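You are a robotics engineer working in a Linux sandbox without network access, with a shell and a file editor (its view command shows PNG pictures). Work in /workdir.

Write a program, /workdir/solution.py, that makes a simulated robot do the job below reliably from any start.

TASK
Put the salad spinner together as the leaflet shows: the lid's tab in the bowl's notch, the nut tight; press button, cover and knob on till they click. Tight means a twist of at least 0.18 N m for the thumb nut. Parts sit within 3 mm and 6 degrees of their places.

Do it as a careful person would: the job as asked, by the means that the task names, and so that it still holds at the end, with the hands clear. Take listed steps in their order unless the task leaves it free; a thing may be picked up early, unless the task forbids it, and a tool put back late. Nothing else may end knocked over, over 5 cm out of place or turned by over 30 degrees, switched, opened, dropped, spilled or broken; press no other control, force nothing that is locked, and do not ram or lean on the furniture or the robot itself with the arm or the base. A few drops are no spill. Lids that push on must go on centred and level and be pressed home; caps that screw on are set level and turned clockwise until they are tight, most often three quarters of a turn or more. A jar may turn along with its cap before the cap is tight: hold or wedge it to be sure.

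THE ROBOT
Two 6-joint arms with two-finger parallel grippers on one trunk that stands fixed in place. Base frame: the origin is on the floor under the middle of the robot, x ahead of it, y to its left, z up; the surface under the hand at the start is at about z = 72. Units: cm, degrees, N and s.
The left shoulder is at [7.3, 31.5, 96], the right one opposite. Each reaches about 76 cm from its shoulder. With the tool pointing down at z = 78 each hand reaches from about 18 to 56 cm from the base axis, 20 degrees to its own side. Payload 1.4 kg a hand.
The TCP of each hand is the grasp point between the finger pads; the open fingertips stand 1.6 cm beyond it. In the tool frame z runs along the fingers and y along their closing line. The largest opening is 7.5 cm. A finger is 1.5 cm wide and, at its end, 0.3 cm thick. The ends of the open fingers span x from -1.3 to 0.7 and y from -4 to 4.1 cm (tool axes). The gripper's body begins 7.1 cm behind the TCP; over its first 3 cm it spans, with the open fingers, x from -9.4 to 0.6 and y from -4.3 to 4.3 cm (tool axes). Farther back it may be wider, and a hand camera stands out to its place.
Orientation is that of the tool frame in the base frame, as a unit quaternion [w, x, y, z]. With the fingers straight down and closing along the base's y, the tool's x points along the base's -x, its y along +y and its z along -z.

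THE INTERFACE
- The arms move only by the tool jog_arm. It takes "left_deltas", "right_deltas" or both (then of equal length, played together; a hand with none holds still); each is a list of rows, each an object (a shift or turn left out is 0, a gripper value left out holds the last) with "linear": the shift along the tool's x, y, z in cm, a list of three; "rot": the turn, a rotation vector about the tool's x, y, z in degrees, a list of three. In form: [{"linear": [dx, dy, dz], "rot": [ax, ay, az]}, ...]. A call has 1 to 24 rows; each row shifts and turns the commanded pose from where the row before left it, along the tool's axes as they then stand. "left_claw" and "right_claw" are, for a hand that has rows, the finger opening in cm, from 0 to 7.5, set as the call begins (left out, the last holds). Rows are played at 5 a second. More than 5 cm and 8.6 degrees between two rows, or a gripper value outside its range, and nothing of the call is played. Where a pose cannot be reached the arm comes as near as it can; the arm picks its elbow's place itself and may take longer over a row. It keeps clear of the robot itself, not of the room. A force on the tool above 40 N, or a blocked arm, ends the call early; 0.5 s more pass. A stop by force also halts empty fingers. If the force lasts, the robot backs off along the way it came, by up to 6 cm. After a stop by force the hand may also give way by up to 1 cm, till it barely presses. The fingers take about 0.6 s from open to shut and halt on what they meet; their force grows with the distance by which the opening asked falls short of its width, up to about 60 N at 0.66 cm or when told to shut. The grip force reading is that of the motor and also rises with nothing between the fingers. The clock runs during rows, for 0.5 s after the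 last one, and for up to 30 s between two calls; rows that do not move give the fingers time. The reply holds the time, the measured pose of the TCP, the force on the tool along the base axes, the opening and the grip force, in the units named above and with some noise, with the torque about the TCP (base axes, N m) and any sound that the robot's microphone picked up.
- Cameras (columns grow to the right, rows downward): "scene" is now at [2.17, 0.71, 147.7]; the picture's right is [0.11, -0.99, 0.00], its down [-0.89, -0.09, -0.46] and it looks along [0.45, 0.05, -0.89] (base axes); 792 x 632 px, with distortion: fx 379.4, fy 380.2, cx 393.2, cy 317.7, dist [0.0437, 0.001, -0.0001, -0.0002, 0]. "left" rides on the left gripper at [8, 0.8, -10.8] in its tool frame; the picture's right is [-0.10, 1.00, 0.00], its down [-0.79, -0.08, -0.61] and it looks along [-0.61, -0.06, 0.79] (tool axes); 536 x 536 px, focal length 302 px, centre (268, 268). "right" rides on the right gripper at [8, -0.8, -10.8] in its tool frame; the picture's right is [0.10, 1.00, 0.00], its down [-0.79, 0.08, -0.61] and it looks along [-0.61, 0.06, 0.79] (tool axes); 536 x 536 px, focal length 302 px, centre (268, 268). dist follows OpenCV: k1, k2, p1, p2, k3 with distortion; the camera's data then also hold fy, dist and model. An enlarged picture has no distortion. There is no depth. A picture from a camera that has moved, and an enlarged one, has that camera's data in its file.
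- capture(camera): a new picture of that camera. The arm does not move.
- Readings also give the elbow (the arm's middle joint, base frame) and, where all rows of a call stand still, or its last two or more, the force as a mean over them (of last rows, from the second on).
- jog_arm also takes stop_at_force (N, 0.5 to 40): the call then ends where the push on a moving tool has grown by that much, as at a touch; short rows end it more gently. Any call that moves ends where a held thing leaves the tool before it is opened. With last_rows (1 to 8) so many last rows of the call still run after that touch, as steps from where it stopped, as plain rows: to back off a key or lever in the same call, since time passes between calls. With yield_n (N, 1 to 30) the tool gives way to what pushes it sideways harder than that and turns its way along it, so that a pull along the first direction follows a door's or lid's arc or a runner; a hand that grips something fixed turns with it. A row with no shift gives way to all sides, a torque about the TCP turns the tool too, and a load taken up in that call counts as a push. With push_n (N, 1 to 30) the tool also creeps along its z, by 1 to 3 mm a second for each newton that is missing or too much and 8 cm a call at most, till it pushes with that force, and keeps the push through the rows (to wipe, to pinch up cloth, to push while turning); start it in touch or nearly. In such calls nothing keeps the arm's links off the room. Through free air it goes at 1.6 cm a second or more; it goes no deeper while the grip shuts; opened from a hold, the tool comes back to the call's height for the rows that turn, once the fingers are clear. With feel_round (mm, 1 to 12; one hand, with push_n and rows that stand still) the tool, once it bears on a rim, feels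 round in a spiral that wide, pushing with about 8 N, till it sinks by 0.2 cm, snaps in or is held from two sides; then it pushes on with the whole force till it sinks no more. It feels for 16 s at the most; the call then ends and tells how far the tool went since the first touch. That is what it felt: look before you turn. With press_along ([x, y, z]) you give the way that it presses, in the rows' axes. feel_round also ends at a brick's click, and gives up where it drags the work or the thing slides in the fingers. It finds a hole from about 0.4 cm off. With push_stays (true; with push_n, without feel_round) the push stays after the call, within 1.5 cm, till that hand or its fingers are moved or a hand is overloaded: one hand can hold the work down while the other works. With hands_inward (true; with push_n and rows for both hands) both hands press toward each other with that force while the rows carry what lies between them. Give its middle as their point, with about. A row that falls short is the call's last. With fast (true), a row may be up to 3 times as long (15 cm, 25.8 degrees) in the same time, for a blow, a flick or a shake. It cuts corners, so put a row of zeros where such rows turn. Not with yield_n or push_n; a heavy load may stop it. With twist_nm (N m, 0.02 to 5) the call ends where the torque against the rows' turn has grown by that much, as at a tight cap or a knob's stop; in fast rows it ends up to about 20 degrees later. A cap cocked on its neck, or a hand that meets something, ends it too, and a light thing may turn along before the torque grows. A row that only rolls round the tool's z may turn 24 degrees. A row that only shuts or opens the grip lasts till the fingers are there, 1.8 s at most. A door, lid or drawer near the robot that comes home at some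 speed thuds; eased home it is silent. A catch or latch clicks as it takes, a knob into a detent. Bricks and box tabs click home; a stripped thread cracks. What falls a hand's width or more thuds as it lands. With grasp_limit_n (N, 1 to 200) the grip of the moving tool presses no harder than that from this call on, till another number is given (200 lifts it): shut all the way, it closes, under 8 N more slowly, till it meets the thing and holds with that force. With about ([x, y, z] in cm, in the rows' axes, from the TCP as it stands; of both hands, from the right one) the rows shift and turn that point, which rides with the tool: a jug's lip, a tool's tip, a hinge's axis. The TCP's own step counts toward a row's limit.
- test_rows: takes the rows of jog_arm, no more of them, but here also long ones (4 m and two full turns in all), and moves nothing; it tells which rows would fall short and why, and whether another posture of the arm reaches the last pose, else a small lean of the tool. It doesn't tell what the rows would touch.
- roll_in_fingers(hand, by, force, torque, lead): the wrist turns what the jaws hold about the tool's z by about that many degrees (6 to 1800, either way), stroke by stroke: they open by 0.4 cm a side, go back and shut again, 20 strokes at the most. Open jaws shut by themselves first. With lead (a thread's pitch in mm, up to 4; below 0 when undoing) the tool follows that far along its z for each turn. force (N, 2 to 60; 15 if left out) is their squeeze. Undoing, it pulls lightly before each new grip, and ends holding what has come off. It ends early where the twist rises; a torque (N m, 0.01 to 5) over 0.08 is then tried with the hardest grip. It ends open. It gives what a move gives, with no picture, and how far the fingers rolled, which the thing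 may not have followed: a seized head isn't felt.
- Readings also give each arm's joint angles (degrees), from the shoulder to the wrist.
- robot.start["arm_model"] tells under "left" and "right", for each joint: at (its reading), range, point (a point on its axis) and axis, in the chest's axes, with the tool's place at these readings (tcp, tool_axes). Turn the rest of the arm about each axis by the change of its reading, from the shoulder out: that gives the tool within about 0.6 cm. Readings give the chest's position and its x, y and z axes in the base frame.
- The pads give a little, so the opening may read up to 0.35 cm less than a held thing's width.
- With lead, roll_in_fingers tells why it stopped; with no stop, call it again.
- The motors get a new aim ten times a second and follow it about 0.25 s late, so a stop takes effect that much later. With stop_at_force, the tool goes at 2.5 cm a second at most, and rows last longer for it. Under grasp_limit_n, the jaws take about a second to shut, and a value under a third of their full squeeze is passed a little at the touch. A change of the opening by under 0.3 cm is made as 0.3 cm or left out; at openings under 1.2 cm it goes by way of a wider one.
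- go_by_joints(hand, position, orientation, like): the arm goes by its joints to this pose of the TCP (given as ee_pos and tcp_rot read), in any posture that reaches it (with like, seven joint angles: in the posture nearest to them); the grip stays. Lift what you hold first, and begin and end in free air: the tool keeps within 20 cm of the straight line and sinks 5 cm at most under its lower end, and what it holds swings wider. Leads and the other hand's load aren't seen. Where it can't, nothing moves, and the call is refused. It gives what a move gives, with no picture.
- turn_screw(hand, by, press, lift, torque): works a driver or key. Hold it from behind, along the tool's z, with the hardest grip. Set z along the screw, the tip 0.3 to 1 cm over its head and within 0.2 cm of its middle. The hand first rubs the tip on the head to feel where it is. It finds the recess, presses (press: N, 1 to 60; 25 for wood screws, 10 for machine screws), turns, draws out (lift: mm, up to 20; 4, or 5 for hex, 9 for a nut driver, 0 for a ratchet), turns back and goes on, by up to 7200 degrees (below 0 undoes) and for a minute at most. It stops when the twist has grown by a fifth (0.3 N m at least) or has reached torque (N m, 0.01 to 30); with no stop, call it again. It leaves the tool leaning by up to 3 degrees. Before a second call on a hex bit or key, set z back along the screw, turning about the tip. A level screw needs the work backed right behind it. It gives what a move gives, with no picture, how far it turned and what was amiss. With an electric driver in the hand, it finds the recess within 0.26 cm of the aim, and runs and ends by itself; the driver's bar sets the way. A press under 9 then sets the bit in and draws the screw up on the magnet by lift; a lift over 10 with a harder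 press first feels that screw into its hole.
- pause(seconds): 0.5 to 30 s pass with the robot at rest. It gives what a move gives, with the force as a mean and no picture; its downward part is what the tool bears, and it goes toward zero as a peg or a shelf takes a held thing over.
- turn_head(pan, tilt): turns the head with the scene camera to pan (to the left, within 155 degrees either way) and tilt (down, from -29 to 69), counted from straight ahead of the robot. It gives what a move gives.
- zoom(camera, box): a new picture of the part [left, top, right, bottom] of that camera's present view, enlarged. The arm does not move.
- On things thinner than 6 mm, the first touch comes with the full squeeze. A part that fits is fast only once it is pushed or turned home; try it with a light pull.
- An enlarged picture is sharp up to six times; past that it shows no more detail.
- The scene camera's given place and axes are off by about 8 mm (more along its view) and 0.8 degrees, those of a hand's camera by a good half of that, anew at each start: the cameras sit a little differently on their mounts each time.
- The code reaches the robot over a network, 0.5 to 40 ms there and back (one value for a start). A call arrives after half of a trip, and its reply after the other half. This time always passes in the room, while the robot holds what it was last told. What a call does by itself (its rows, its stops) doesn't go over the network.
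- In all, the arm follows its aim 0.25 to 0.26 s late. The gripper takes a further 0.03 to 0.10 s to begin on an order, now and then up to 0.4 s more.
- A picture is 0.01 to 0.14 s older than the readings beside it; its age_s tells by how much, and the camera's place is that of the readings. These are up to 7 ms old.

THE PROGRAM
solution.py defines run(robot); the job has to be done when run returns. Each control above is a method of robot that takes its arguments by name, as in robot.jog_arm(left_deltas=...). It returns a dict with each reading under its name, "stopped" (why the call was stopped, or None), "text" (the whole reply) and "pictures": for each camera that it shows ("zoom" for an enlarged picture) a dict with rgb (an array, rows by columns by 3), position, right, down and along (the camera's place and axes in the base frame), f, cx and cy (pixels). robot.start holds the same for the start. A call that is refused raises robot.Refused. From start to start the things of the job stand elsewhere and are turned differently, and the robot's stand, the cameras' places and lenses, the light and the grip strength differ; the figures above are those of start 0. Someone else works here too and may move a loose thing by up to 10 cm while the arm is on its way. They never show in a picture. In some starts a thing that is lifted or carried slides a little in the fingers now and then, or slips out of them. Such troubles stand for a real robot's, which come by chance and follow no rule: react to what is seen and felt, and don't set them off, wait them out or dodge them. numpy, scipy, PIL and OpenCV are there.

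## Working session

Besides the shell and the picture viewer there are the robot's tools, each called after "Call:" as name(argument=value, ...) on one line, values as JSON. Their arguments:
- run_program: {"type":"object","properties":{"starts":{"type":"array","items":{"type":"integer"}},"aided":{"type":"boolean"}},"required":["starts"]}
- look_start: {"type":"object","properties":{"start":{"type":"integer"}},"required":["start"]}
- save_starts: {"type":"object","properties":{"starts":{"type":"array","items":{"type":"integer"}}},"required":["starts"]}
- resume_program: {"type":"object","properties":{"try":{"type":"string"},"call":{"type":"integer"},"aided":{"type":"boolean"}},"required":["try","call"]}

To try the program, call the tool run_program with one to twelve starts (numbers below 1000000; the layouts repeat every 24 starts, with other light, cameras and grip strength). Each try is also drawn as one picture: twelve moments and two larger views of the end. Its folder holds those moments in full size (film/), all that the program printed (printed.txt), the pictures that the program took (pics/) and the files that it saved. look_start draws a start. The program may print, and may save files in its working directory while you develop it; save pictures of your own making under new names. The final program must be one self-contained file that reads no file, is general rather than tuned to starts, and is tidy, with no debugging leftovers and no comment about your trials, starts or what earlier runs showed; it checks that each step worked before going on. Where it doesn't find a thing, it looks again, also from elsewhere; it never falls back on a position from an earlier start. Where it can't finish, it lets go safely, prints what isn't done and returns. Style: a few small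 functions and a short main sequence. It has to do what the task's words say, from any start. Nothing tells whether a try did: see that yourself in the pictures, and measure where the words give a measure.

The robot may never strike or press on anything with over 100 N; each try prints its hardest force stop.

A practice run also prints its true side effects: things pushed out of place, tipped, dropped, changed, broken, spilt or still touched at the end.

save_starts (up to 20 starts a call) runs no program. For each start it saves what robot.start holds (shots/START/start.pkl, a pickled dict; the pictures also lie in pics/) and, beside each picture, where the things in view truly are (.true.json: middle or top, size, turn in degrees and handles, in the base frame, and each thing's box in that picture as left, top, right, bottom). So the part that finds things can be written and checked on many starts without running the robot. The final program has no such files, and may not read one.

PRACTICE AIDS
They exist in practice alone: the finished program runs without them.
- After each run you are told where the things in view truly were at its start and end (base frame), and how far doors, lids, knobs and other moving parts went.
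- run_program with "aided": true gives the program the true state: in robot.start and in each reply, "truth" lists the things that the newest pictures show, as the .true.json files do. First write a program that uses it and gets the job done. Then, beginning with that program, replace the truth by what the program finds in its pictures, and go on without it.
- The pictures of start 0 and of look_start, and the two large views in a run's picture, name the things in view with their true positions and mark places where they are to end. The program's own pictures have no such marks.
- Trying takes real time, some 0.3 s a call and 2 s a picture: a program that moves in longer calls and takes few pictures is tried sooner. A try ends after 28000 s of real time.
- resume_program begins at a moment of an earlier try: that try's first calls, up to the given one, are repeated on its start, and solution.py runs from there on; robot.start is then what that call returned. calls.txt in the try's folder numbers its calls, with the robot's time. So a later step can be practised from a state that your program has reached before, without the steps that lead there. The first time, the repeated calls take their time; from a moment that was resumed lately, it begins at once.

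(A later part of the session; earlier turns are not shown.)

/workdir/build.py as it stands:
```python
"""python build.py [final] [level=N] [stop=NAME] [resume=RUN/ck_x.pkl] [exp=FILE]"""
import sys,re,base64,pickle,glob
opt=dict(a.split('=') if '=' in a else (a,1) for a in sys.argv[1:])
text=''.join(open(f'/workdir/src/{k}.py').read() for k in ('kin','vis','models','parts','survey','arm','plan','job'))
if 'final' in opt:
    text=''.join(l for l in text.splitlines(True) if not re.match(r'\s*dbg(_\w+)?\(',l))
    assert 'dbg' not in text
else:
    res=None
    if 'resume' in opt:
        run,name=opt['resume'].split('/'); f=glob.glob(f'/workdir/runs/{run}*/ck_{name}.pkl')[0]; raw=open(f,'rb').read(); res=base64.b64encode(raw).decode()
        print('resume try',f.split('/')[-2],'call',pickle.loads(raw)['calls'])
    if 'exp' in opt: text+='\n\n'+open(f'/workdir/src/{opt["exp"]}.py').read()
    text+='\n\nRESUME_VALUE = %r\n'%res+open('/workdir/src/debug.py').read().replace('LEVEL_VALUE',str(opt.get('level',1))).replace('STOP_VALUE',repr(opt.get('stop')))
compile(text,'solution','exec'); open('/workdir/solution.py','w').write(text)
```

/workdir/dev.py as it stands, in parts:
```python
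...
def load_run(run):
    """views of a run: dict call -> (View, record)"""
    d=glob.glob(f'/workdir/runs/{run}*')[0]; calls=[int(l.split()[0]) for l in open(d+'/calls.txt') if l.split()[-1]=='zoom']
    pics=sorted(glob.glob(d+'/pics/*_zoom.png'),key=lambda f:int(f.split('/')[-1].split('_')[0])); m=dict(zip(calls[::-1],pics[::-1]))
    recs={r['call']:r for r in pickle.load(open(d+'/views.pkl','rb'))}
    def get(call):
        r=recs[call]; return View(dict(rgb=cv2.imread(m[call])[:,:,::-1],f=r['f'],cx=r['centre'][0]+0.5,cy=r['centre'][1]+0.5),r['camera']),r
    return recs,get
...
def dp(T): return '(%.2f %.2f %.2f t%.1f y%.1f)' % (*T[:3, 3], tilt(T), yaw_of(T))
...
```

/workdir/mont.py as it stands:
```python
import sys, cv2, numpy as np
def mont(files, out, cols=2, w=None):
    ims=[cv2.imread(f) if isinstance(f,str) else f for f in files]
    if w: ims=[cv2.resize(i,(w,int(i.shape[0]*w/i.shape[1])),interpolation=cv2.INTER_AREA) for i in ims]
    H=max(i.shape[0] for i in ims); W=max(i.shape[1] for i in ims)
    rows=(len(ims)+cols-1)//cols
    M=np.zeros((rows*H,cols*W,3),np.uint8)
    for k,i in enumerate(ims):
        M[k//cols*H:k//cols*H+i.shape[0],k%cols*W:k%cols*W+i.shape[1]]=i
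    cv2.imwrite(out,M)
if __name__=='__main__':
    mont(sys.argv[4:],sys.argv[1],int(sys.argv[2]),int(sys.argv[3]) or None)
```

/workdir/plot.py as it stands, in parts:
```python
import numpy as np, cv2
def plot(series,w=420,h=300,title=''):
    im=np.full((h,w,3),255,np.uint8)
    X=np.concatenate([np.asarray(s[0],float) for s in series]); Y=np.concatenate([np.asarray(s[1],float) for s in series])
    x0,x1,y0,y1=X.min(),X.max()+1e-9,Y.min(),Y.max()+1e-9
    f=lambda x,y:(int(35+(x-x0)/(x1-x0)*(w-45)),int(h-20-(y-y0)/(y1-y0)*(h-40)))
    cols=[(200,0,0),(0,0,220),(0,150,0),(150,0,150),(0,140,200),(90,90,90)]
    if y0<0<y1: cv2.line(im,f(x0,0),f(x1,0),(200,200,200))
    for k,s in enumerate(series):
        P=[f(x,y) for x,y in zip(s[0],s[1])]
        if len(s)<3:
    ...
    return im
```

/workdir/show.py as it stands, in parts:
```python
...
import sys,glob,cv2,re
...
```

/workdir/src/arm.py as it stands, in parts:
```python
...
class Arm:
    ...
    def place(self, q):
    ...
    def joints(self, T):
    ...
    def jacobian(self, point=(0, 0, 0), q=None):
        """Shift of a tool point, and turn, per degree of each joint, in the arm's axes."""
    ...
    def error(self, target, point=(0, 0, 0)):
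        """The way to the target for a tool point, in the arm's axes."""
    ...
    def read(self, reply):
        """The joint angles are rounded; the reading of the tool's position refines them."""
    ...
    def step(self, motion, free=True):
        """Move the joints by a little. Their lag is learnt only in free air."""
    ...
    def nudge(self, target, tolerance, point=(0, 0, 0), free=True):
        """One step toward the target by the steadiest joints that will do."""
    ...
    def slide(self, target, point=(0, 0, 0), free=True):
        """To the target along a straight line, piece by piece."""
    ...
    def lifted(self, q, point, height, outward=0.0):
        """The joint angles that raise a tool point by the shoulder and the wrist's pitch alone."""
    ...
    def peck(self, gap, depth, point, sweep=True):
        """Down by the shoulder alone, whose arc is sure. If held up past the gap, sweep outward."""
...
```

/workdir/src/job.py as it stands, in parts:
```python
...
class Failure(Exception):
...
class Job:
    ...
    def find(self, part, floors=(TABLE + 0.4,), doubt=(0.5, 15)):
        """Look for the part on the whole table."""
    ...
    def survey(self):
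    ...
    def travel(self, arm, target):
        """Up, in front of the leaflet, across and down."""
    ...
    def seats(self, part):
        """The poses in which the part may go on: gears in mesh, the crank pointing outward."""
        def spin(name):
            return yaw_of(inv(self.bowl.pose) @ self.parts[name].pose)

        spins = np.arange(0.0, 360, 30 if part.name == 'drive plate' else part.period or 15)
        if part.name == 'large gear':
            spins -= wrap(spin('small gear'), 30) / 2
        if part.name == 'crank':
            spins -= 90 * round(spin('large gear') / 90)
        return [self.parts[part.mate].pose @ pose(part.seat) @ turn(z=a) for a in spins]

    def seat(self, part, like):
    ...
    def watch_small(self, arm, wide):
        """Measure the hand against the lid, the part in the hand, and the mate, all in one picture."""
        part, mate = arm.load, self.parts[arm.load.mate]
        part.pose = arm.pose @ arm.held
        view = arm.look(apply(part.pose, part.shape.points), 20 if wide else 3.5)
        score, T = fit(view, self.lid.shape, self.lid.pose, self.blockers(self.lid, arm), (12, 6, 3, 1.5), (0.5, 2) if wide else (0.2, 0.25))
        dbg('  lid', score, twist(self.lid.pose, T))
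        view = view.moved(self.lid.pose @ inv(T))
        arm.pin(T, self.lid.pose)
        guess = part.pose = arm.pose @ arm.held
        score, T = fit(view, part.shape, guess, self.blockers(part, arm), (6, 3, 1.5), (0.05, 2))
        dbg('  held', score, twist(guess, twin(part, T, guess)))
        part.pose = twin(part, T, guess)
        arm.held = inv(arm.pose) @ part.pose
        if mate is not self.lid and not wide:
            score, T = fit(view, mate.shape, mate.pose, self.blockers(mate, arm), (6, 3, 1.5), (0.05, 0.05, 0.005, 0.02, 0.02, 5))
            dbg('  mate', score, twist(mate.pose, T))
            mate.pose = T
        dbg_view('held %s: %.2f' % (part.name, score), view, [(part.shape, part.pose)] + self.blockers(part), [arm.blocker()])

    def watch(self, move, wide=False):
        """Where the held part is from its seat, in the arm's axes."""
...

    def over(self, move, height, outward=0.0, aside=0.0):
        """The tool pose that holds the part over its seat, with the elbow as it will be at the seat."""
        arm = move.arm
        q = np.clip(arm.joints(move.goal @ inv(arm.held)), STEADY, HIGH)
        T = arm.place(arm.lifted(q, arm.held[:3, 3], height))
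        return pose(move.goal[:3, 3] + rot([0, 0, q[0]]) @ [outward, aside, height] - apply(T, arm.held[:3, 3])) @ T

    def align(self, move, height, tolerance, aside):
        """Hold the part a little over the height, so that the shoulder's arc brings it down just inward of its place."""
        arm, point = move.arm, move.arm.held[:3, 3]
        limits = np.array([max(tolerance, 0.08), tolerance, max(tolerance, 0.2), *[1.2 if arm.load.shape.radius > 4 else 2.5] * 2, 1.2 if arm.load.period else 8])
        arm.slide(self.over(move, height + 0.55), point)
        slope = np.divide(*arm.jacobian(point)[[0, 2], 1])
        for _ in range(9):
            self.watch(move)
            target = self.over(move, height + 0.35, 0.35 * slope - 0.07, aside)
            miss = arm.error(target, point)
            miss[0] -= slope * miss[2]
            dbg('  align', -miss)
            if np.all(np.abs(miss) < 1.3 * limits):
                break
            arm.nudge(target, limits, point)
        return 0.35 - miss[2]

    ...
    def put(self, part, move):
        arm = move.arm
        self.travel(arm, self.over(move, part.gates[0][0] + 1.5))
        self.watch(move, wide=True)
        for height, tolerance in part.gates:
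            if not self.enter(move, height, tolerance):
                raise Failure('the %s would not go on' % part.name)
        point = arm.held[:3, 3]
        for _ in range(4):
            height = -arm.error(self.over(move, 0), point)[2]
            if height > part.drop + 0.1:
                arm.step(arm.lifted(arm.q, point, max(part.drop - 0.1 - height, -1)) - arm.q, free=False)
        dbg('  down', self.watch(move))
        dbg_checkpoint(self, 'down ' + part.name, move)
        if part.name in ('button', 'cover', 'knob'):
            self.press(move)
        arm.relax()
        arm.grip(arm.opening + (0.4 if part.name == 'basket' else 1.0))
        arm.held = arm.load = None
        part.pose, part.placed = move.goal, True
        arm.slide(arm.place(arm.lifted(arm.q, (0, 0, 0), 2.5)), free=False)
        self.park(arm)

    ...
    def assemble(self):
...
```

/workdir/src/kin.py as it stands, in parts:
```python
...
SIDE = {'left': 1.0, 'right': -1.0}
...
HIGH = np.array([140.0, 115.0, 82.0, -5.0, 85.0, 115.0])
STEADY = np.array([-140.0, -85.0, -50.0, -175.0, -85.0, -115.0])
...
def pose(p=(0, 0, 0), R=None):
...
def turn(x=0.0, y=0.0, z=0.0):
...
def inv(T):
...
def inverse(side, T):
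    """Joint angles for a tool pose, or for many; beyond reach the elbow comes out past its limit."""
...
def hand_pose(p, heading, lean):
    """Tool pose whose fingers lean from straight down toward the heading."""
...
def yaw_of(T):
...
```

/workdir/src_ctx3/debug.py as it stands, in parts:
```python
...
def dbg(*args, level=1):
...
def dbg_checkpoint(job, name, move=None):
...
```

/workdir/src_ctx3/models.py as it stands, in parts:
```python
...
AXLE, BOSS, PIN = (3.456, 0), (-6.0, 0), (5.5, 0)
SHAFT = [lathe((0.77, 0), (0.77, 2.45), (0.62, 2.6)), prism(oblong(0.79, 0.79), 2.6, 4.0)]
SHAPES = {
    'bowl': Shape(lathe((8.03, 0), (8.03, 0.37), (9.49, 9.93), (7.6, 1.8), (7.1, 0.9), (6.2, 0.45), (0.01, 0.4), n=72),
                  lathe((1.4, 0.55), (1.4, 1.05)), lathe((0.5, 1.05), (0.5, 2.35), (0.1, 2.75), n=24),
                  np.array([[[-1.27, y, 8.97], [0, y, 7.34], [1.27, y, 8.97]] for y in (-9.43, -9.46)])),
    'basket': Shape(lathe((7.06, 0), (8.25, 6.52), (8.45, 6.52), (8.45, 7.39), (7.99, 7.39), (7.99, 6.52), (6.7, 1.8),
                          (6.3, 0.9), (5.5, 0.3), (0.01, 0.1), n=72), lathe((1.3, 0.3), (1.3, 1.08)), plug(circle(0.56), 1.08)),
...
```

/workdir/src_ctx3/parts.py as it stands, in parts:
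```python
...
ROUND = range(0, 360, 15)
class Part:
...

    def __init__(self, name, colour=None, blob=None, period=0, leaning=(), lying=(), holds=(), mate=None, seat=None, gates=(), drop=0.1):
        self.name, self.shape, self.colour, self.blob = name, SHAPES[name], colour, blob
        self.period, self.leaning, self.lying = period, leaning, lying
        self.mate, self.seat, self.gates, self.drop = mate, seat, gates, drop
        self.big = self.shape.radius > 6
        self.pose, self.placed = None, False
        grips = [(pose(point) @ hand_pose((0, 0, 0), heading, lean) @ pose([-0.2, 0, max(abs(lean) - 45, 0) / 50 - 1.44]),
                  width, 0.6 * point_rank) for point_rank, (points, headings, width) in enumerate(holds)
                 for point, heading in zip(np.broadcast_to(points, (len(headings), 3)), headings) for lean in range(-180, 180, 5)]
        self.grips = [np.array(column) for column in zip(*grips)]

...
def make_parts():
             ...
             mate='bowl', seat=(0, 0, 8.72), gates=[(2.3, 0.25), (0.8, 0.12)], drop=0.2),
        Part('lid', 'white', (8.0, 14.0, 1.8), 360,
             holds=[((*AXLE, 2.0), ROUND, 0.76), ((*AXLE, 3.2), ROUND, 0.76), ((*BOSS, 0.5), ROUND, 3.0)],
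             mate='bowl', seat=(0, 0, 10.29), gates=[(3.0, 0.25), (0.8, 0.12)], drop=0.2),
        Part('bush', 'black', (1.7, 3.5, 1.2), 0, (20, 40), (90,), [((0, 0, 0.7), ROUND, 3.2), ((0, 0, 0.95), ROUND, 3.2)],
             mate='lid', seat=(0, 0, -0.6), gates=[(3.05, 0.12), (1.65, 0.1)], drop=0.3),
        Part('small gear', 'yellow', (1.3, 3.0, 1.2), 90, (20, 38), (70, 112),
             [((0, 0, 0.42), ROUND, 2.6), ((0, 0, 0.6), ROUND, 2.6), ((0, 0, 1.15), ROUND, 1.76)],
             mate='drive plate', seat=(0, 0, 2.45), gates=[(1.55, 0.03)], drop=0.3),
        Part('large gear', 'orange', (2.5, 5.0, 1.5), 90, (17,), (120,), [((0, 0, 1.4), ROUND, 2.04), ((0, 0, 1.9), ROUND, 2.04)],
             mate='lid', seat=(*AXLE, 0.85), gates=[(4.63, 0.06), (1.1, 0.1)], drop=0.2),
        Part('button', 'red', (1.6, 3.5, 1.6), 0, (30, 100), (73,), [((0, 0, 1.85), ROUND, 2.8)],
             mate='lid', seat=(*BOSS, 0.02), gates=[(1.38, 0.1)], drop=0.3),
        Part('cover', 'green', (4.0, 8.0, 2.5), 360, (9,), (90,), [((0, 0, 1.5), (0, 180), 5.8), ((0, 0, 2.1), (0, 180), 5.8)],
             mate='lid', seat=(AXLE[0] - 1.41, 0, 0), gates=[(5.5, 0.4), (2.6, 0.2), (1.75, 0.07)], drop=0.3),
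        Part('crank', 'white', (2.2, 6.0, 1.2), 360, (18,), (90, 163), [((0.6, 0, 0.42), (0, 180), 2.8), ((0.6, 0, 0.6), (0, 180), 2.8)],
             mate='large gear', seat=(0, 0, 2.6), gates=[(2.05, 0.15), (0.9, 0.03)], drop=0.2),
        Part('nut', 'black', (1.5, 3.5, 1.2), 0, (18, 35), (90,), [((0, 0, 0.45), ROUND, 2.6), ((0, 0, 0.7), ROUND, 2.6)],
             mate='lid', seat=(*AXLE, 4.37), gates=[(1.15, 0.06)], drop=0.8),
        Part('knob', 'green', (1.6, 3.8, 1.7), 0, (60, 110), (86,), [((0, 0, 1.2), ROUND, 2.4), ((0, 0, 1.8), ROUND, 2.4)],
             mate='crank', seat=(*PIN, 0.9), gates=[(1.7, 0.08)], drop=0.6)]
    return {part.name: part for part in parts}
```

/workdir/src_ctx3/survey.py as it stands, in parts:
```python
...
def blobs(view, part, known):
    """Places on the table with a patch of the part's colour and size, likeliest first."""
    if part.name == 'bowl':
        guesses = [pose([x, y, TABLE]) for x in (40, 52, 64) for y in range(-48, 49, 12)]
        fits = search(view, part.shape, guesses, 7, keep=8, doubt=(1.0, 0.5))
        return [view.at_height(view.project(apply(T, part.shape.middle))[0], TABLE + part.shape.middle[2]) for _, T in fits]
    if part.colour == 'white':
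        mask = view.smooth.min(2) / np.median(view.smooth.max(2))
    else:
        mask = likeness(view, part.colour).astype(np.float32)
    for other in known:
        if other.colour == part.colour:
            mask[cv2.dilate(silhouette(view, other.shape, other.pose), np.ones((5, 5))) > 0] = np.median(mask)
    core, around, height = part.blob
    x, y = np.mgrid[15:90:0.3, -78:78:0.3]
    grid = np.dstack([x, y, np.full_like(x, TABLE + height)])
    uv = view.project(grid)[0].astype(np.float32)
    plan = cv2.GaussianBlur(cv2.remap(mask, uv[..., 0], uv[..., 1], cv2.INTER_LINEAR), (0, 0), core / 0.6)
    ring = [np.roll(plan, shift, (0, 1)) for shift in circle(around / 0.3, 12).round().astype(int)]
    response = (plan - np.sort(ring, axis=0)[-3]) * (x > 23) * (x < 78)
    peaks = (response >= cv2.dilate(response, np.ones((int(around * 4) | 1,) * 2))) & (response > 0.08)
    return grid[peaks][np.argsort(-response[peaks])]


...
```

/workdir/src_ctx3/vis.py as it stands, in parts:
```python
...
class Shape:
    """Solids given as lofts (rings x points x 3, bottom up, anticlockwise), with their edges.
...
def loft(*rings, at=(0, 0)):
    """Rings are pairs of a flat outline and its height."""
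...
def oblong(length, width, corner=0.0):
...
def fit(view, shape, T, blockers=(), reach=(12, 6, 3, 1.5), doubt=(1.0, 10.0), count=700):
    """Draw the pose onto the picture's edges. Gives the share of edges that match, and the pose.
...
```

View /workdir/v/a.png

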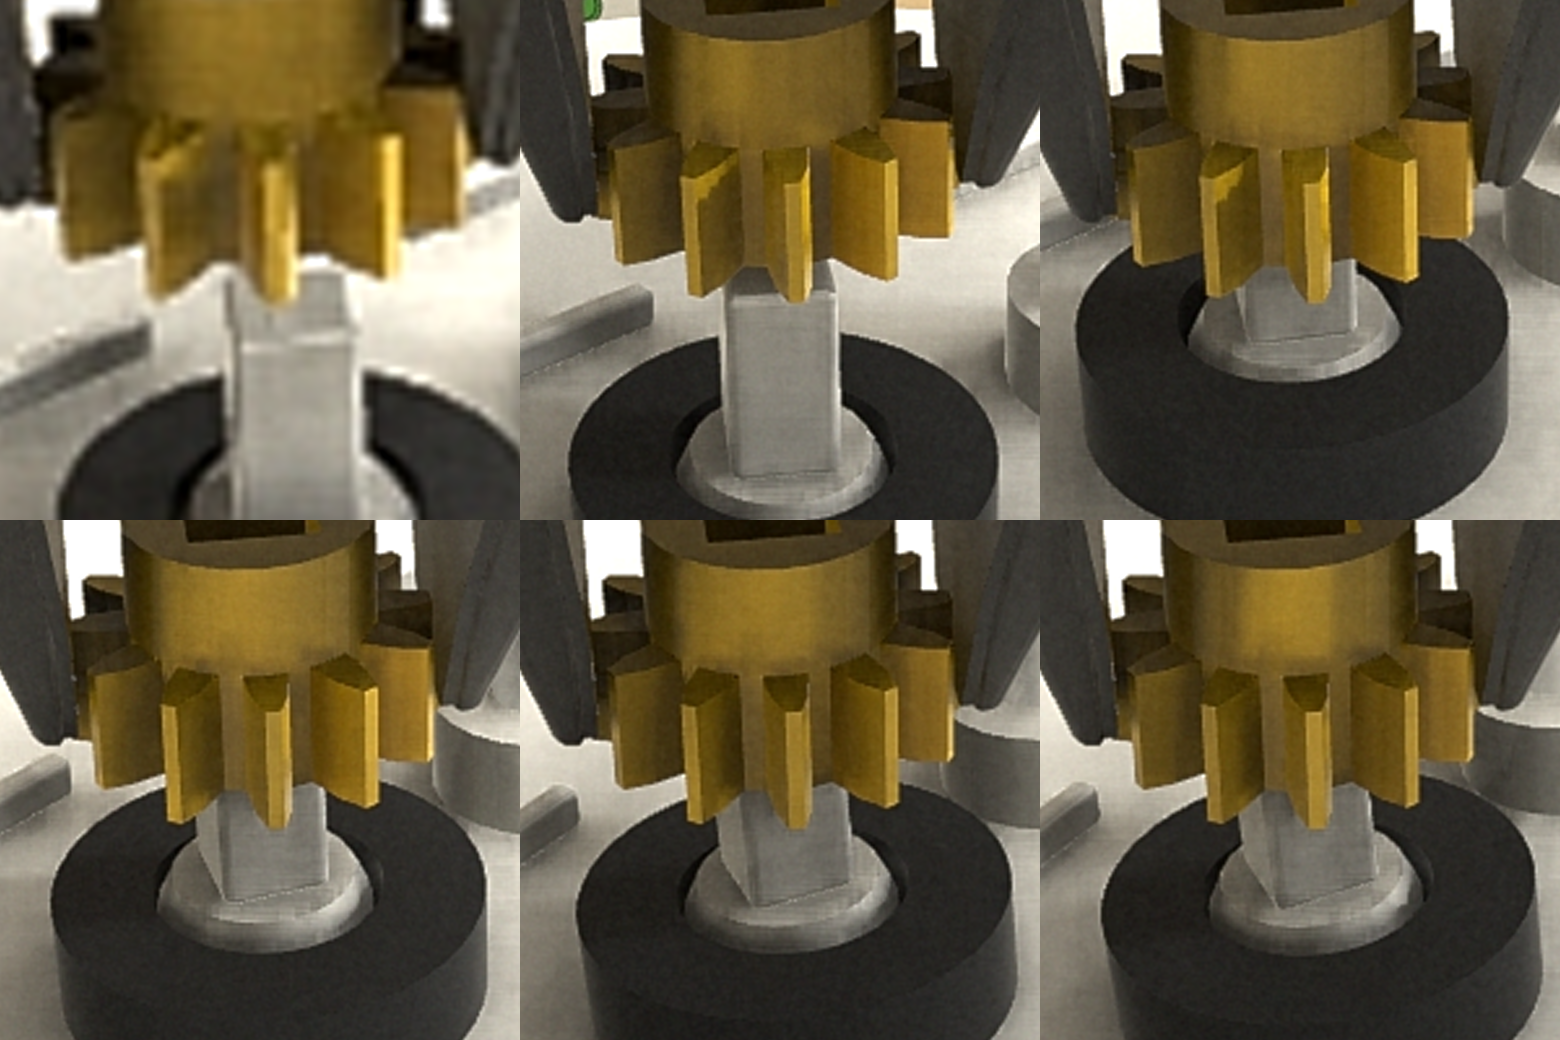

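```bash
cd /workdir
cat > an21.py <<'E'
from dev import *
recs,get=load_run('027')
calls=[c for c,r in recs.items()]
def model(w,r,top):
    return Shape(SHAFT[0],loft((oblong(w,w,r),2.6),(oblong(w,w,r),top-0.02)))
for w,rr in ((0.79,0.0),(0.8,0.07),(0.8,0.12)):
  sh=model(w,rr,4.0); print(w,rr)
  for c in (292,296,308,320,336,350,360,398,450,490):
    if c not in recs: c=min(calls,key=lambda k:abs(k-c))
    v,r=get(c); it=dict(r['items']); P=it['drive plate']; bl=[(SHAPES[n],T) for n,T in r['items'] if n!='drive plate']
    out=[]
    for y in range(40,81,5):
        s,T=fit(v,sh,pose(P[:3,3])@turn(z=y),bl,(4,2,1.5),(0.1,0.1,0.03,0.02,0.02,3),300)
        out.append((s,yaw_of(T),T))
    b=max(out,key=first)
    print(c,'h %.2f'%(it['small gear'][2,3]-83.18),' '.join('%.2f@%.0f'%o[:2] for o in out),'best',dp(b[2]))
E
python an21.py
```

```text
0.79 0.0
292 h 1.98 0.39@41 0.45@46 0.48@49 0.46@55 0.47@58 0.40@65 0.40@70 0.25@75 0.25@80 best (54.35 2.85 80.73 t0.0 y49.1)
296 h 1.91 0.36@40 0.47@47 0.50@51 0.44@55 0.46@60 0.41@65 0.45@70 0.27@75 0.27@80 best (54.37 2.86 80.73 t0.0 y51.2)
308 h 2.15 0.38@41 0.50@45 0.43@50 0.52@55 0.47@59 0.43@64 0.44@70 0.42@74 0.23@80 best (54.29 2.86 80.72 t0.0 y54.8)
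320 h 2.29 0.37@40 0.45@45 0.40@50 0.55@53 0.48@59 0.43@64 0.42@70 0.33@75 0.33@80 best (54.29 2.84 80.72 t0.0 y53.1)
336 h 1.97 0.37@40 0.46@44 0.47@50 0.48@53 0.50@59 0.41@64 0.43@70 0.31@75 0.35@80 best (54.32 2.88 80.73 t0.0 y59.1)
350 h 1.72 0.44@41 0.45@45 0.51@49 0.40@55 0.37@60 0.36@64 0.29@70 0.32@75 0.31@80 best (54.32 2.79 80.73 t0.0 y48.8)
360 h 2.41 0.40@39 0.41@45 0.41@49 0.39@54 0.39@61 0.38@64 0.31@70 0.31@75 0.29@80 best (54.29 2.82 80.73 t0.0 y45.0)
400 h 2.07 0.48@41 0.56@45 0.48@49 0.43@56 0.41@60 0.38@63 0.35@70 0.33@75 0.33@80 best (54.31 2.84 80.72 t0.0 y45.1)
450 h 2.09 0.39@40 0.39@45 0.41@50 0.36@56 0.40@60 0.33@65 0.28@70 0.30@75 0.29@80 best (54.35 2.85 80.73 t0.0 y49.9)
489 h 2.13 0.43@40 0.44@45 0.43@49 0.44@55 0.44@60 0.38@65 0.38@70 0.36@75 0.37@80 best (54.34 2.86 80.73 t0.0 y60.2)
0.8 0.07
292 h 1.98 0.38@40 0.41@46 0.42@49 0.46@55 0.46@58 0.44@64 0.33@70 0.34@75 0.31@80 best (54.35 2.85 80.73 t0.0 y58.3)
296 h 1.91 0.39@40 0.45@45 0.48@51 0.48@55 0.44@59 0.46@64 0.40@70 0.34@75 0.26@80 best (54.33 2.85 80.73 t0.0 y54.7)
308 h 2.15 0.42@41 0.45@46 0.44@50 0.52@55 0.45@60 0.43@64 0.38@70 0.36@75 0.35@80 best (54.29 2.86 80.72 t0.0 y54.9)
320 h 2.29 0.40@40 0.41@45 0.50@50 0.49@54 0.45@61 0.44@64 0.35@70 0.36@75 0.38@80 best (54.27 2.84 80.72 t0.0 y50.2)
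336 h 1.97 0.41@40 0.37@45 0.50@50 0.47@54 0.46@60 0.39@65 0.34@70 0.35@75 0.39@80 best (54.31 2.81 80.73 t0.0 y50.1)
350 h 1.72 0.39@40 0.47@45 0.44@49 0.31@55 0.36@60 0.29@65 0.33@70 0.35@75 0.34@80 best (54.30 2.78 80.73 t0.0 y45.1)
360 h 2.41 0.41@41 0.42@45 0.36@50 0.38@55 0.40@60 0.32@65 0.32@70 0.32@75 0.33@80 best (54.30 2.81 80.73 t0.0 y44.9)
400 h 2.07 0.44@41 0.52@45 0.44@50 0.44@54 0.43@60 0.36@65 0.39@70 0.42@75 0.40@80 best (54.31 2.84 80.72 t0.0 y44.9)
450 h 2.09 0.38@40 0.36@45 0.39@50 0.40@55 0.45@60 0.37@65 0.36@70 0.33@75 0.34@80 best (54.37 2.86 80.73 t0.0 y59.8)
489 h 2.13 0.43@40 0.42@45 0.42@50 0.39@55 0.44@60 0.41@65 0.44@70 0.44@75 0.42@80 best (54.33 2.85 80.73 t0.0 y75.0)
0.8 0.12
292 h 1.98 0.37@40 0.43@45 0.50@51 0.46@55 0.47@59 0.44@64 0.35@70 0.37@75 0.35@80 best (54.33 2.84 80.73 t0.0 y50.8)
296 h 1.91 0.40@41 0.45@44 0.51@50 0.46@55 0.48@59 0.45@65 0.37@70 0.40@75 0.28@80 best (54.32 2.84 80.73 t0.0 y50.3)
308 h 2.15 0.44@40 0.47@45 0.44@50 0.51@55 0.43@60 0.43@65 0.37@70 0.37@75 0.37@80 best (54.29 2.85 80.72 t0.0 y55.3)
320 h 2.29 0.38@40 0.40@45 0.38@50 0.49@54 0.40@60 0.45@65 0.36@70 0.36@75 0.35@80 best (54.28 2.84 80.72 t0.0 y54.0)
336 h 1.97 0.42@39 0.47@45 0.46@50 0.44@54 0.45@60 0.46@65 0.40@70 0.35@75 0.38@80 best (54.32 2.88 80.73 t0.0 y44.8)
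350 h 1.72 0.36@40 0.46@45 0.46@49 0.36@55 0.34@60 0.35@65 0.31@70 0.32@75 0.32@80 best (54.31 2.77 80.73 t0.0 y45.2)
360 h 2.41 0.41@41 0.40@45 0.37@49 0.38@55 0.37@60 0.40@65 0.41@70 0.33@75 0.32@80 best (54.30 2.89 80.72 t0.0 y69.7)
400 h 2.07 0.45@41 0.50@45 0.45@50 0.44@55 0.42@60 0.44@65 0.38@70 0.40@75 0.40@80 best (54.31 2.84 80.72 t0.0 y45.0)
450 h 2.09 0.38@40 0.37@45 0.39@50 0.41@55 0.43@60 0.47@65 0.42@70 0.35@75 0.35@80 best (54.37 2.86 80.73 t0.0 y65.0)
489 h 2.13 0.40@40 0.40@45 0.41@50 0.42@55 0.43@60 0.46@65 0.42@70 0.42@75 0.41@80 best (54.36 2.87 80.73 t0.0 y64.9)
```

```bash
cd /workdir; python - <<'E'
import re
s=open('src/job.py').read()
s=s.replace("""        if mate is not self.lid and not wide:
""","""        if mate.name == 'crank' and not wide:
""")
s=s.replace("""    def over(self, move, height, outward=0.0, aside=0.0):
        \"\"\"The tool pose that holds the part over its seat, with the elbow as it will be at the seat.\"\"\"
        arm = move.arm
        q = np.clip(arm.joints(move.goal @ inv(arm.held)), STEADY, HIGH)""","""    def over(self, move, height, outward=0.0, aside=0.0, spin=0.0):
        \"\"\"The tool pose that holds the part over its seat, with the elbow as it will be at the seat.\"\"\"
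        arm = move.arm
        q = np.clip(arm.joints(move.goal @ turn(z=spin) @ inv(arm.held)), STEADY, HIGH)""")
a=s.index("    def align("); b=s.index("        dbg_checkpoint(self, 'down '")
s=s[:a]+'''    def align(self, move, height, tolerance, aside, spin):
        """Hold the part a little over the height, so that the shoulder's arc brings it down just inward of its place."""
        arm, point = move.arm, move.arm.held[:3, 3]
        limits = np.array([max(tolerance, 0.08), tolerance, max(tolerance, 0.2), *[1.2 if arm.load.shape.radius > 4 else 2.5] * 2, 1.2 if arm.load.period else 8])
        arm.slide(self.over(move, height + 0.55, spin=spin), point, free=False)
        slope = np.divide(*arm.jacobian(point)[[0, 2], 1])
        for _ in range(9):
            self.watch(move)
            target = self.over(move, height + 0.35, 0.35 * slope - 0.04, aside, spin)
            miss = arm.error(target, point)
            miss[0] -= slope * miss[2]
            dbg('  align', -miss)
            if np.all(np.abs(miss) < 1.3 * limits):
                break
            arm.nudge(target, limits, point)
        return 0.35 - miss[2]

    def sink(self, move, height):
        """Lower the part to this height over its seat, if it goes easily."""
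        arm, point = move.arm, move.arm.held[:3, 3]
        for _ in range(4):
            excess = -arm.error(self.over(move, height), point)[2]
            if excess > 0.1:
                arm.step(arm.lifted(arm.q, point, -min(excess + 0.1, 1)) - arm.q, free=False)
        return self.watch(move)

    def enter(self, move, height, tolerance):
        """Sink the part well past the height where it meets its mate."""
        arm, past = move.arm, max(height - 0.75, move.arm.load.drop)
        for aside, spin in zip((0, 0, 1, -1, 0, 0, 2, -2, 0, 0, 1, -1), (0, 0, 1, -1, 2, -2, 0, 0, 3, -3, 4, -4)):
            gap = self.align(move, height, tolerance, 0.04 * aside, spin * arm.load.play)
            arm.peck(gap, gap + min(0.4, height - past), arm.held[:3, 3])
            after = self.sink(move, past)
            dbg('  PECK', arm.load.name, height, 'to', after)
            if after[2] < past + 0.2 and np.linalg.norm(after[:2]) < tolerance + 0.35:
                return True
        return False

    def put(self, part, move):
        arm = move.arm
        self.travel(arm, self.over(move, part.gates[0][0] + 1.5))
        self.watch(move, wide=True)
        for height, tolerance in part.gates:
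            if not self.enter(move, height, tolerance):
                raise Failure('the %s would not go on' % part.name)
        dbg('  down', self.sink(move, part.drop))
'''+s[b:]
s=s.replace("""        dbg('  down', self.sink(move, part.drop))
""","""        after = self.sink(move, part.drop)
        dbg('  down', after)
""")
open('src/job.py','w').write(s)
s=open('src/parts.py').read()
s=s.replace("gates=(), drop=0.1):","gates=(), drop=0.1, play=0):").replace("        self.mate, self.seat, self.gates, self.drop = mate, seat, gates, drop","        self.mate, self.seat, self.gates, self.drop, self.play = mate, seat, gates, drop, play")
s=s.replace("gates=[(1.55, 0.03)], drop=0.3)","gates=[(1.55, 0.04)], drop=0.3, play=10)").replace("gates=[(2.05, 0.15), (0.9, 0.03)], drop=0.2)","gates=[(2.05, 0.15), (0.9, 0.04)], drop=0.2, play=6)")
s=s.replace("gates=[(4.63, 0.06), (1.1, 0.1)], drop=0.2)","gates=[(4.63, 0.06), (1.1, 0.1)], drop=0.2, play=3)")
open('src/parts.py','w').write(s)
E
python build.py level=2 resume=022/button stop=crank
```

```text
resume try 022_start1 call 382
```

Call:
resume_program(try="022_start1", call=382, aided=true)

```text
start 1: the program ran to its end; ended at 522 s after 74 calls; force stops 0; side effects: none; picture: runs/028_start1/film.png
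truly, at the start (base frame, cm): spinner basket middle [55.0, -19.8, 76.5], turned -90.0 degrees; drive plate middle [61.4, -40.7, 75.2], turned 12.0 degrees; spinner lid middle [56.0, 27.3, 76.0], turned -91.0 degrees; bearing bush middle [40.0, 21.3, 73.5], turned 5.0 degrees; small gear middle [39.4, 28.9, 73.6], turned 3.0 degrees; large gear middle [37.4, 36.5, 74.6], turned 102.0 degrees; crank arm middle [38.7, -26.1, 74.1], turned 97.0 degrees; brake button middle [40.1, 47.1, 74.0], turned 83.0 degrees; gear cover middle [35.4, -2.0, 73.6], turned -58.0 degrees; thumb nut middle [36.6, -39.2, 73.5], turned 119.0 degrees; left drying board middle [51.8, 32.4, 72.4], turned -91.0 degrees; spinner bowl middle [55.0, 3.0, 76.9], turned -90.0 degrees; right drying board middle [50.6, -29.8, 72.4], turned -90.0 degrees
truly, at the end (base frame, cm): spinner basket middle [54.9, 2.9, 76.6], turned -51.0 degrees; spinner lid middle [54.7, 3.0, 84.4], turned -90.0 degrees; large gear middle [54.9, -0.5, 84.8], turned 90.0 degrees; crank arm middle [38.7, -26.1, 74.1], turned 97.0 degrees; brake button middle [54.9, 9.0, 83.5], turned 21.0 degrees; gear cover middle [54.9, 0.9, 83.8], turned -90.0 degrees; thumb nut middle [36.6, -39.2, 73.5], turned 119.0 degrees; crank knob middle [63.6, 40.3, 74.0], turned -68.0 degrees
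ost recent call last):
  File "solution.py", line 1408, in run
    (experiment if 'experiment' in globals() else Job.assemble)(job)
    ~~~~~~~~~~~~~~~~~~~~~~~~~~~~~~~~~~~~~~~~~~~~~~~~~~~~~~~~~~~^^^^^
  File "solution.py", line 1290, in assemble
    self.mount(part)
    ~~~~~~~~~~^^^^^^
  File "solution.py", line 1277, in mount
    move = self.plan(part)
  File "solution.py", line 1082, in plan
    raise Failure('the %s is out of reach' % part.name)
<run_path>.Failure: the crank is out of reach

real time 87 s, cpu 11 s, calls 456
```

```bash
cd /workdir; grep -v "  step\|  lid \|  held \|    peck" runs/028_start1/log.txt | cut -c1-190 | head -90
```

```text
 383    0   refind cover 0.94 (34.87 -2.07 72.08 t0.0 y-58.0)
 383    0   plan cover left cost 2.53 q [ -45.27   35.94   39.83 -119.19   -8.23  -10.66] [-22.31  61.33 -42.69 -38.52 -40.03 -61.58] grip [-0.88  0.    2.66]
 387  465   sight cover 0.87 (34.94 -2.40 72.36 t0.6 y-58.5) [ 0.21 -0.33 -0.05 -0.5  -0.26 -0.5 ]
 391  469   sight cover 0.84 (35.05 -2.31 72.34 t0.6 y-58.3) [ 0.11  0.09 -0.01 -0.08 -0.01  0.16]
 395  472   sight cover 0.90 (35.00 -2.39 72.37 t0.7 y-58.3) [-0.05 -0.08  0.03 -0.05 -0.02  0.03]
 397  474   at grip [-0.01  0.06 -0.01  0.06 -0.29 -0.48]
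 399  478   gripped 5.76 want 5.80 [ 0.04  0.04  0.03  0.06 -0.46 -0.51]
 402  479   load cover 0.94 moved [-0.02 -0.04 -0.03 -0.   -0.   -0.01] opening 5.76
 402  479 == checkpoint held cover real 42
 407  485   align [-0.    0.09  0.17  0.31 -0.14  0.39]
 412  488   PECK cover 5.50 to [-0.16  0.05  4.58  0.19 -2.2   0.25]
 414  489   align [-0.16 -0.01 -0.17  0.15  0.62  0.25]
 418  492   PECK cover 2.60 to [-0.23  0.04  1.79  0.24 -0.33  0.11]
 420  493   align [-0.21  0.04 -0.28  0.27  0.65  0.02]
 422  494   align [-0.03  0.07 -0.01  0.23  0.04  0.14]
 427  497   PECK cover 1.75 to [-0.11  0.13  0.93  0.09 -0.2   0.21]
 432  501   down [ 0.23  0.02  0.59 -0.28 -0.78  0.18]
 432  501 == checkpoint down cover real 64
 434  502   press 3 [-0.7, 0.5, 4.7] [-0.08, 0.02, 0.03] dq [ 0.01  0.03  0.05  0.22 -0.08 -0.02] [ 0.18 -0.03  0.57 -0.45 -0.63  0.14]
 436  503   press 6 [-2.1, 1.2, 7.4] [-0.16, 0.05, 0.03] dq [ 0.01  0.15  0.    0.38  0.01 -0.11] [ 0.17 -0.03  0.57 -0.47 -0.62  0.14]
 438  504   press 9 [-4.0, 2.2, 10.8] [-0.25, 0.09, 0.0] dq [-0.05  0.26 -0.02  0.54  0.13 -0.11] [ 0.17 -0.    0.57 -0.49 -0.56  0.08]
 440  505   press 12 [-0.7, 0.2, 14.5] [-0.25, 0.12, 0.02] dq [ 0.04  0.31  0.07  0.65  0.02 -0.11] [ 0.17  0.    0.57 -0.61 -0.51  0.08]
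 442  506   press 15 [-2.3, 1.6, 16.4] [-0.32, 0.18, 0.01] dq [ 0.04  0.52 -0.04  0.84 -0.18 -0.11] [ 0.15 -0.03  0.55 -1.16 -0.6   0.04]
 444  507   press 18 [-0.7, 0.5, 18.8] [-0.28, 0.11, -0.01] dq [ 0.07  0.57  0.07  0.83 -0.16 -0.12] [ 0.14 -0.05  0.53 -1.89 -0.89  0.06]
 445  508    REPLY go_by_joints ['heard: snap']
 446  508   press 22 [-1.7, 0.8, 23.0] [-0.07, 0.01, 0.0] dq [-0.06  1.16  0.39  0.95  0.53 -0.31] [-0.03  0.02 -0.08 -0.13  0.47 -0.1 ]
 455  521   inspect cover 0.81 (54.36 0.86 82.29 t0.1 y-89.5) in mate [ 2.    0.01 -0.01] [ 0.01  0.05 -0.01  0.11  0.05  0.54]
 455  521    TRUTH gear cover [54.9, 0.9, 83.8] 0 -90.00
 455  521 == checkpoint cover real 86
 456  521   refind crank 0.81 (76.29 -12.43 74.13 t86.7 y74.2)
```

```bash
cd /workdir
python - <<'E'
s=open('src/parts.py').read()
s=s.replace("""[((0.6, 0, 0.42), (0, 180), 2.8), ((0.6, 0, 0.6), (0, 180), 2.8)],
             mate='large gear'""","""[((*PIN, 1.2), ROUND, 0.8), ((*PIN, 1.5), ROUND, 0.8), ((0.6, 0, 0.45), (0, 180), 2.8)],
             mate='large gear'""")
open('src/parts.py','w').write(s)
s=open('src/survey.py').read()
s=s.replace("(x > 23) * (x < 78)","(x > 23) * (x < (78 if part.big else 71))")
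open('src/survey.py','w').write(s)
s=open('src/job.py').read()
s=s.replace("""            spins -= 90 * round(spin('large gear') / 90)
""","""            spins -= 90 * round(spin('large gear') / 90)
""")
open('src/job.py','w').write(s)
E
cat > src/exp_a.py <<'E'
def experiment(job):
    job.find(job.parts['crank'])
    job.assemble()
E
cat > an22.py <<'E'
from dev import *
for y in (8,3,-2,-7,-12):
  for side in SIDE:
    p=np.array([55,y-3.456,88.2]); h0=np.degrees(np.arctan2(p[1]-30*SIDE[side],49)); out=[]
    for lean in (10,20,30,40,50):
        hs=[h for h in range(-90,91,5) if (lambda q:(q>STEADY+[0,0,0,5,5,5]).all() and (q<HIGH-5).all())(inverse(side,hand_pose(p,h0+h,lean)))]
        out.append('%d:%s'%(lean,(hs[0],hs[-1]) if hs else None))
    print(y,side,*out)
E
python an22.py; python build.py level=2 resume=028/cover stop=held_nut exp=exp_a
```

```text
8 left 10:None 20:None 30:(-45, 45) 40:(-60, 60) 50:(-65, 65)
8 right 10:None 20:None 30:None 40:(-35, 35) 50:(-50, 50)
3 left 10:None 20:None 30:(-15, 15) 40:(-50, 50) 50:(-55, 55)
3 right 10:None 20:None 30:(-25, 25) 40:(-50, 50) 50:(-60, 60)
-2 left 10:None 20:None 30:None 40:(-30, 30) 50:(-50, 50)
-2 right 10:None 20:None 30:(-50, 50) 40:(-60, 60) 50:(-65, 65)
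-7 left 10:None 20:None 30:None 40:None 50:(-35, 35)
-7 right 10:None 20:(-35, 35) 30:(-65, 65) 40:(-70, 70) 50:(-70, 70)
-12 left 10:None 20:None 30:None 40:None 50:None
-12 right 10:None 20:(-65, 65) 30:(-75, 75) 40:(-75, 75) 50:(-75, 75)
resume try 028_start1 call 455
```

Call:
resume_program(try="028_start1", call=455, aided=true)

```text
start 1: the program ran to its end; ended at 618 s after 101 calls; force stops 0; side effects: sp nut is still touched; picture: runs/029_start1/film.png
truly, at the start (base frame, cm): spinner basket middle [55.0, -19.8, 76.5], turned -90.0 degrees; drive plate middle [61.4, -40.7, 75.2], turned 12.0 degrees; spinner lid middle [56.0, 27.3, 76.0], turned -91.0 degrees; bearing bush middle [40.0, 21.3, 73.5], turned 5.0 degrees; small gear middle [39.4, 28.9, 73.6], turned 3.0 degrees; large gear middle [37.4, 36.5, 74.6], turned 102.0 degrees; crank arm middle [38.7, -26.1, 74.1], turned 97.0 degrees; brake button middle [40.1, 47.1, 74.0], turned 83.0 degrees; gear cover middle [35.4, -2.0, 73.6], turned -58.0 degrees; thumb nut middle [36.6, -39.2, 73.5], turned 119.0 degrees; left drying board middle [51.8, 32.4, 72.4], turned -91.0 degrees; spinner bowl middle [55.0, 3.0, 76.9], turned -90.0 degrees; right drying board middle [50.6, -29.8, 72.4], turned -90.0 degrees
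truly, at the end (base frame, cm): spinner basket middle [54.9, 2.9, 76.6], turned -51.0 degrees; spinner lid middle [54.8, 3.0, 84.4], turned -89.0 degrees; large gear middle [55.1, -0.5, 84.8], turned 92.0 degrees; crank arm middle [55.2, -3.4, 86.8], turned -88.0 degrees; brake button middle [55.0, 9.0, 83.5], turned 21.0 degrees; gear cover middle [55.0, 0.9, 83.8], turned -89.0 degrees; thumb nut middle [36.8, -39.3, 77.8], turned 119.0 degrees; crank knob middle [63.6, 40.3, 74.0], turned -68.0 degrees; right drying board middle [50.6, -29.8, 72.4], turned -90.0 degrees; folded t-shirt middle [61.1, -74.2, 75.1], turned -89.0 degrees; folded t-shirt middle [61.4, -73.8, 73.0], turned -91.0 degrees
stopped early
real time 117 s, cpu 16 s, calls 556
```

```bash
cd /workdir; grep -v "  step\|  lid \|  held \|    peck" runs/029_start1/log.txt | cut -c1-190 | head -70; python show.py 029 456-999 4 400
```

```text
 457    0   find crank [ 42.6 -65.1  73.2] 0.20 (42.41 -59.94 75.25 t4.0 y8.1)
 458    0   find crank [ 38.7 -26.4  73.2] 0.89 (38.57 -28.79 72.86 t0.4 y96.8)
 459    0   refind crank 0.89 (38.63 -28.83 72.75 t0.6 y96.7)
 459    0   plan crank right cost 5.21 q [ -4.16  71.65 -26.79 -11.09  22.68 -30.85] [ 41.73  64.77 -46.93 -20.82 -38.38  92.45] grip [ 4.74 -0.76  2.47]
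 463  531   sight crank 0.90 (38.07 -29.10 72.80 t1.7 y96.6) [-0.71 -0.16  0.36  0.26  2.3  -0.06]
 467  536   sight crank 0.89 (38.13 -29.05 72.82 t1.7 y96.6) [ 0.06  0.04  0.02 -0.2  -0.04 -0.07]
 470  538   sight crank 0.90 (38.18 -29.00 72.78 t1.7 y96.8) [ 0.04  0.06 -0.03  0.18  0.03  0.2 ]
 471  539   at grip [-0.1  -0.02 -0.06  0.39  0.89  0.03]
 473  542   gripped 0.65 want 0.80 [-0.14 -0.05 -0.12  0.43  0.88  0.24]
 476  544   load crank 0.93 moved [ 0.08  0.12 -0.02  0.15  0.06  0.29] opening 0.65
 476  544 == checkpoint held crank real 54
 482  555   align [ 0.08  0.24  0.12 -0.8   0.27 -0.79]
 484  556   align [ 0.17  0.18 -0.09 -1.09  0.2  -0.95]
 487  558   PECK crank 2.05 to [ 0.16  0.14  1.13 -1.01 -0.56 -1.11]
 489  559   align [ 0.02  0.13  0.22 -1.13  0.12 -1.07]
 491  560   align [-0.08  0.11  0.4  -1.27  0.38 -1.04]
 493  561   align [ 0.11  0.08 -0.25 -1.41  0.55 -1.08]
 495  563   align [-0.2   0.04 -0.27 -1.61  1.27 -1.08]
 497  564   align [-0.23 -0.02  0.36 -1.67  0.16 -1.46]
 499  565   align [ 0.24 -0.08  0.01 -1.73 -0.12 -1.15]
 501  566   align [ 0.01 -0.03  0.03 -1.59  0.43 -1.07]
 503  567   align [-0.11  0.01 -0.   -1.71  1.06 -0.7 ]
 505  568   align [ 0.03  0.01  0.02 -1.71  0.58 -0.65]
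 518  578   PECK crank 0.90 to [ 0.34 -0.13  0.73 -0.66 -1.32  0.34]
 520  579   align [ 0.09  0.05  0.47 -0.06 -1.47  0.67]
 522  580   align [-0.11  0.   -0.15 -0.06  0.77  0.35]
 524  581   align [-0.11  0.02 -0.3  -0.11  0.44 -0.13]
 526  583   align [ 0.02  0.   -0.2  -0.11 -0.64 -0.56]
 529  585   PECK crank 0.90 to [-0.01 -0.07  0.21 -0.12 -0.27 -0.53]
 530  585   down [-0.01 -0.07  0.2  -0.07 -0.25 -0.53]
 530  585 == checkpoint down crank real 99
 538  598   inspect crank 0.29 (54.45 -0.72 85.75 t1.1 y-89.2) in mate [ 0.09 -0.12  2.6 ] [ 0.09 -0.12  0.   -0.83 -0.67 -0.22]
 538  598    TRUTH crank arm [55.2, -3.4, 86.8] 17 -88.00
 538  598    TRUTH crank knob [63.6, 40.3, 74.0] 85 -68.00
 538  598 == checkpoint crank real 106
 539  598   refind nut 0.84 (36.52 -39.84 71.93 t0.4 y-0.0)
 539  598   plan nut right cost 0.07 q [ -18.89   25.84   57.02 -118.62    4.16    0.97] [ 30.23  46.53 -25.14 -57.06   1.78  -2.37] grip [-0.64  0.17  1.74]
 543  605   sight nut 0.78 (34.90 -39.20 72.61 t1.8 y1.6) [-1.41  0.39  0.2  -0.56  1.63 -0.01]
 547  610   sight nut 0.76 (34.85 -39.21 72.68 t1.9 y-0.2) [-0.05 -0.01  0.06  0.03  0.18 -0.  ]
 550  612   sight nut 0.75 (34.90 -39.13 72.72 t1.8 y0.9) [ 0.05  0.08  0.04  0.19 -0.05 -0.  ]
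 551  613   at grip [-0.13  0.01 -0.1  -0.17 -0.08 -0.27]
 553  616   gripped 2.49 want 2.60 [-0.29  0.06 -0.2  -0.11  0.36 -0.18]
 556  618   load nut 0.75 moved [-0.07 -0.05 -0.    0.13 -0.19 -0.09] opening 2.49
 556  618 == checkpoint held nut real 117
16
```

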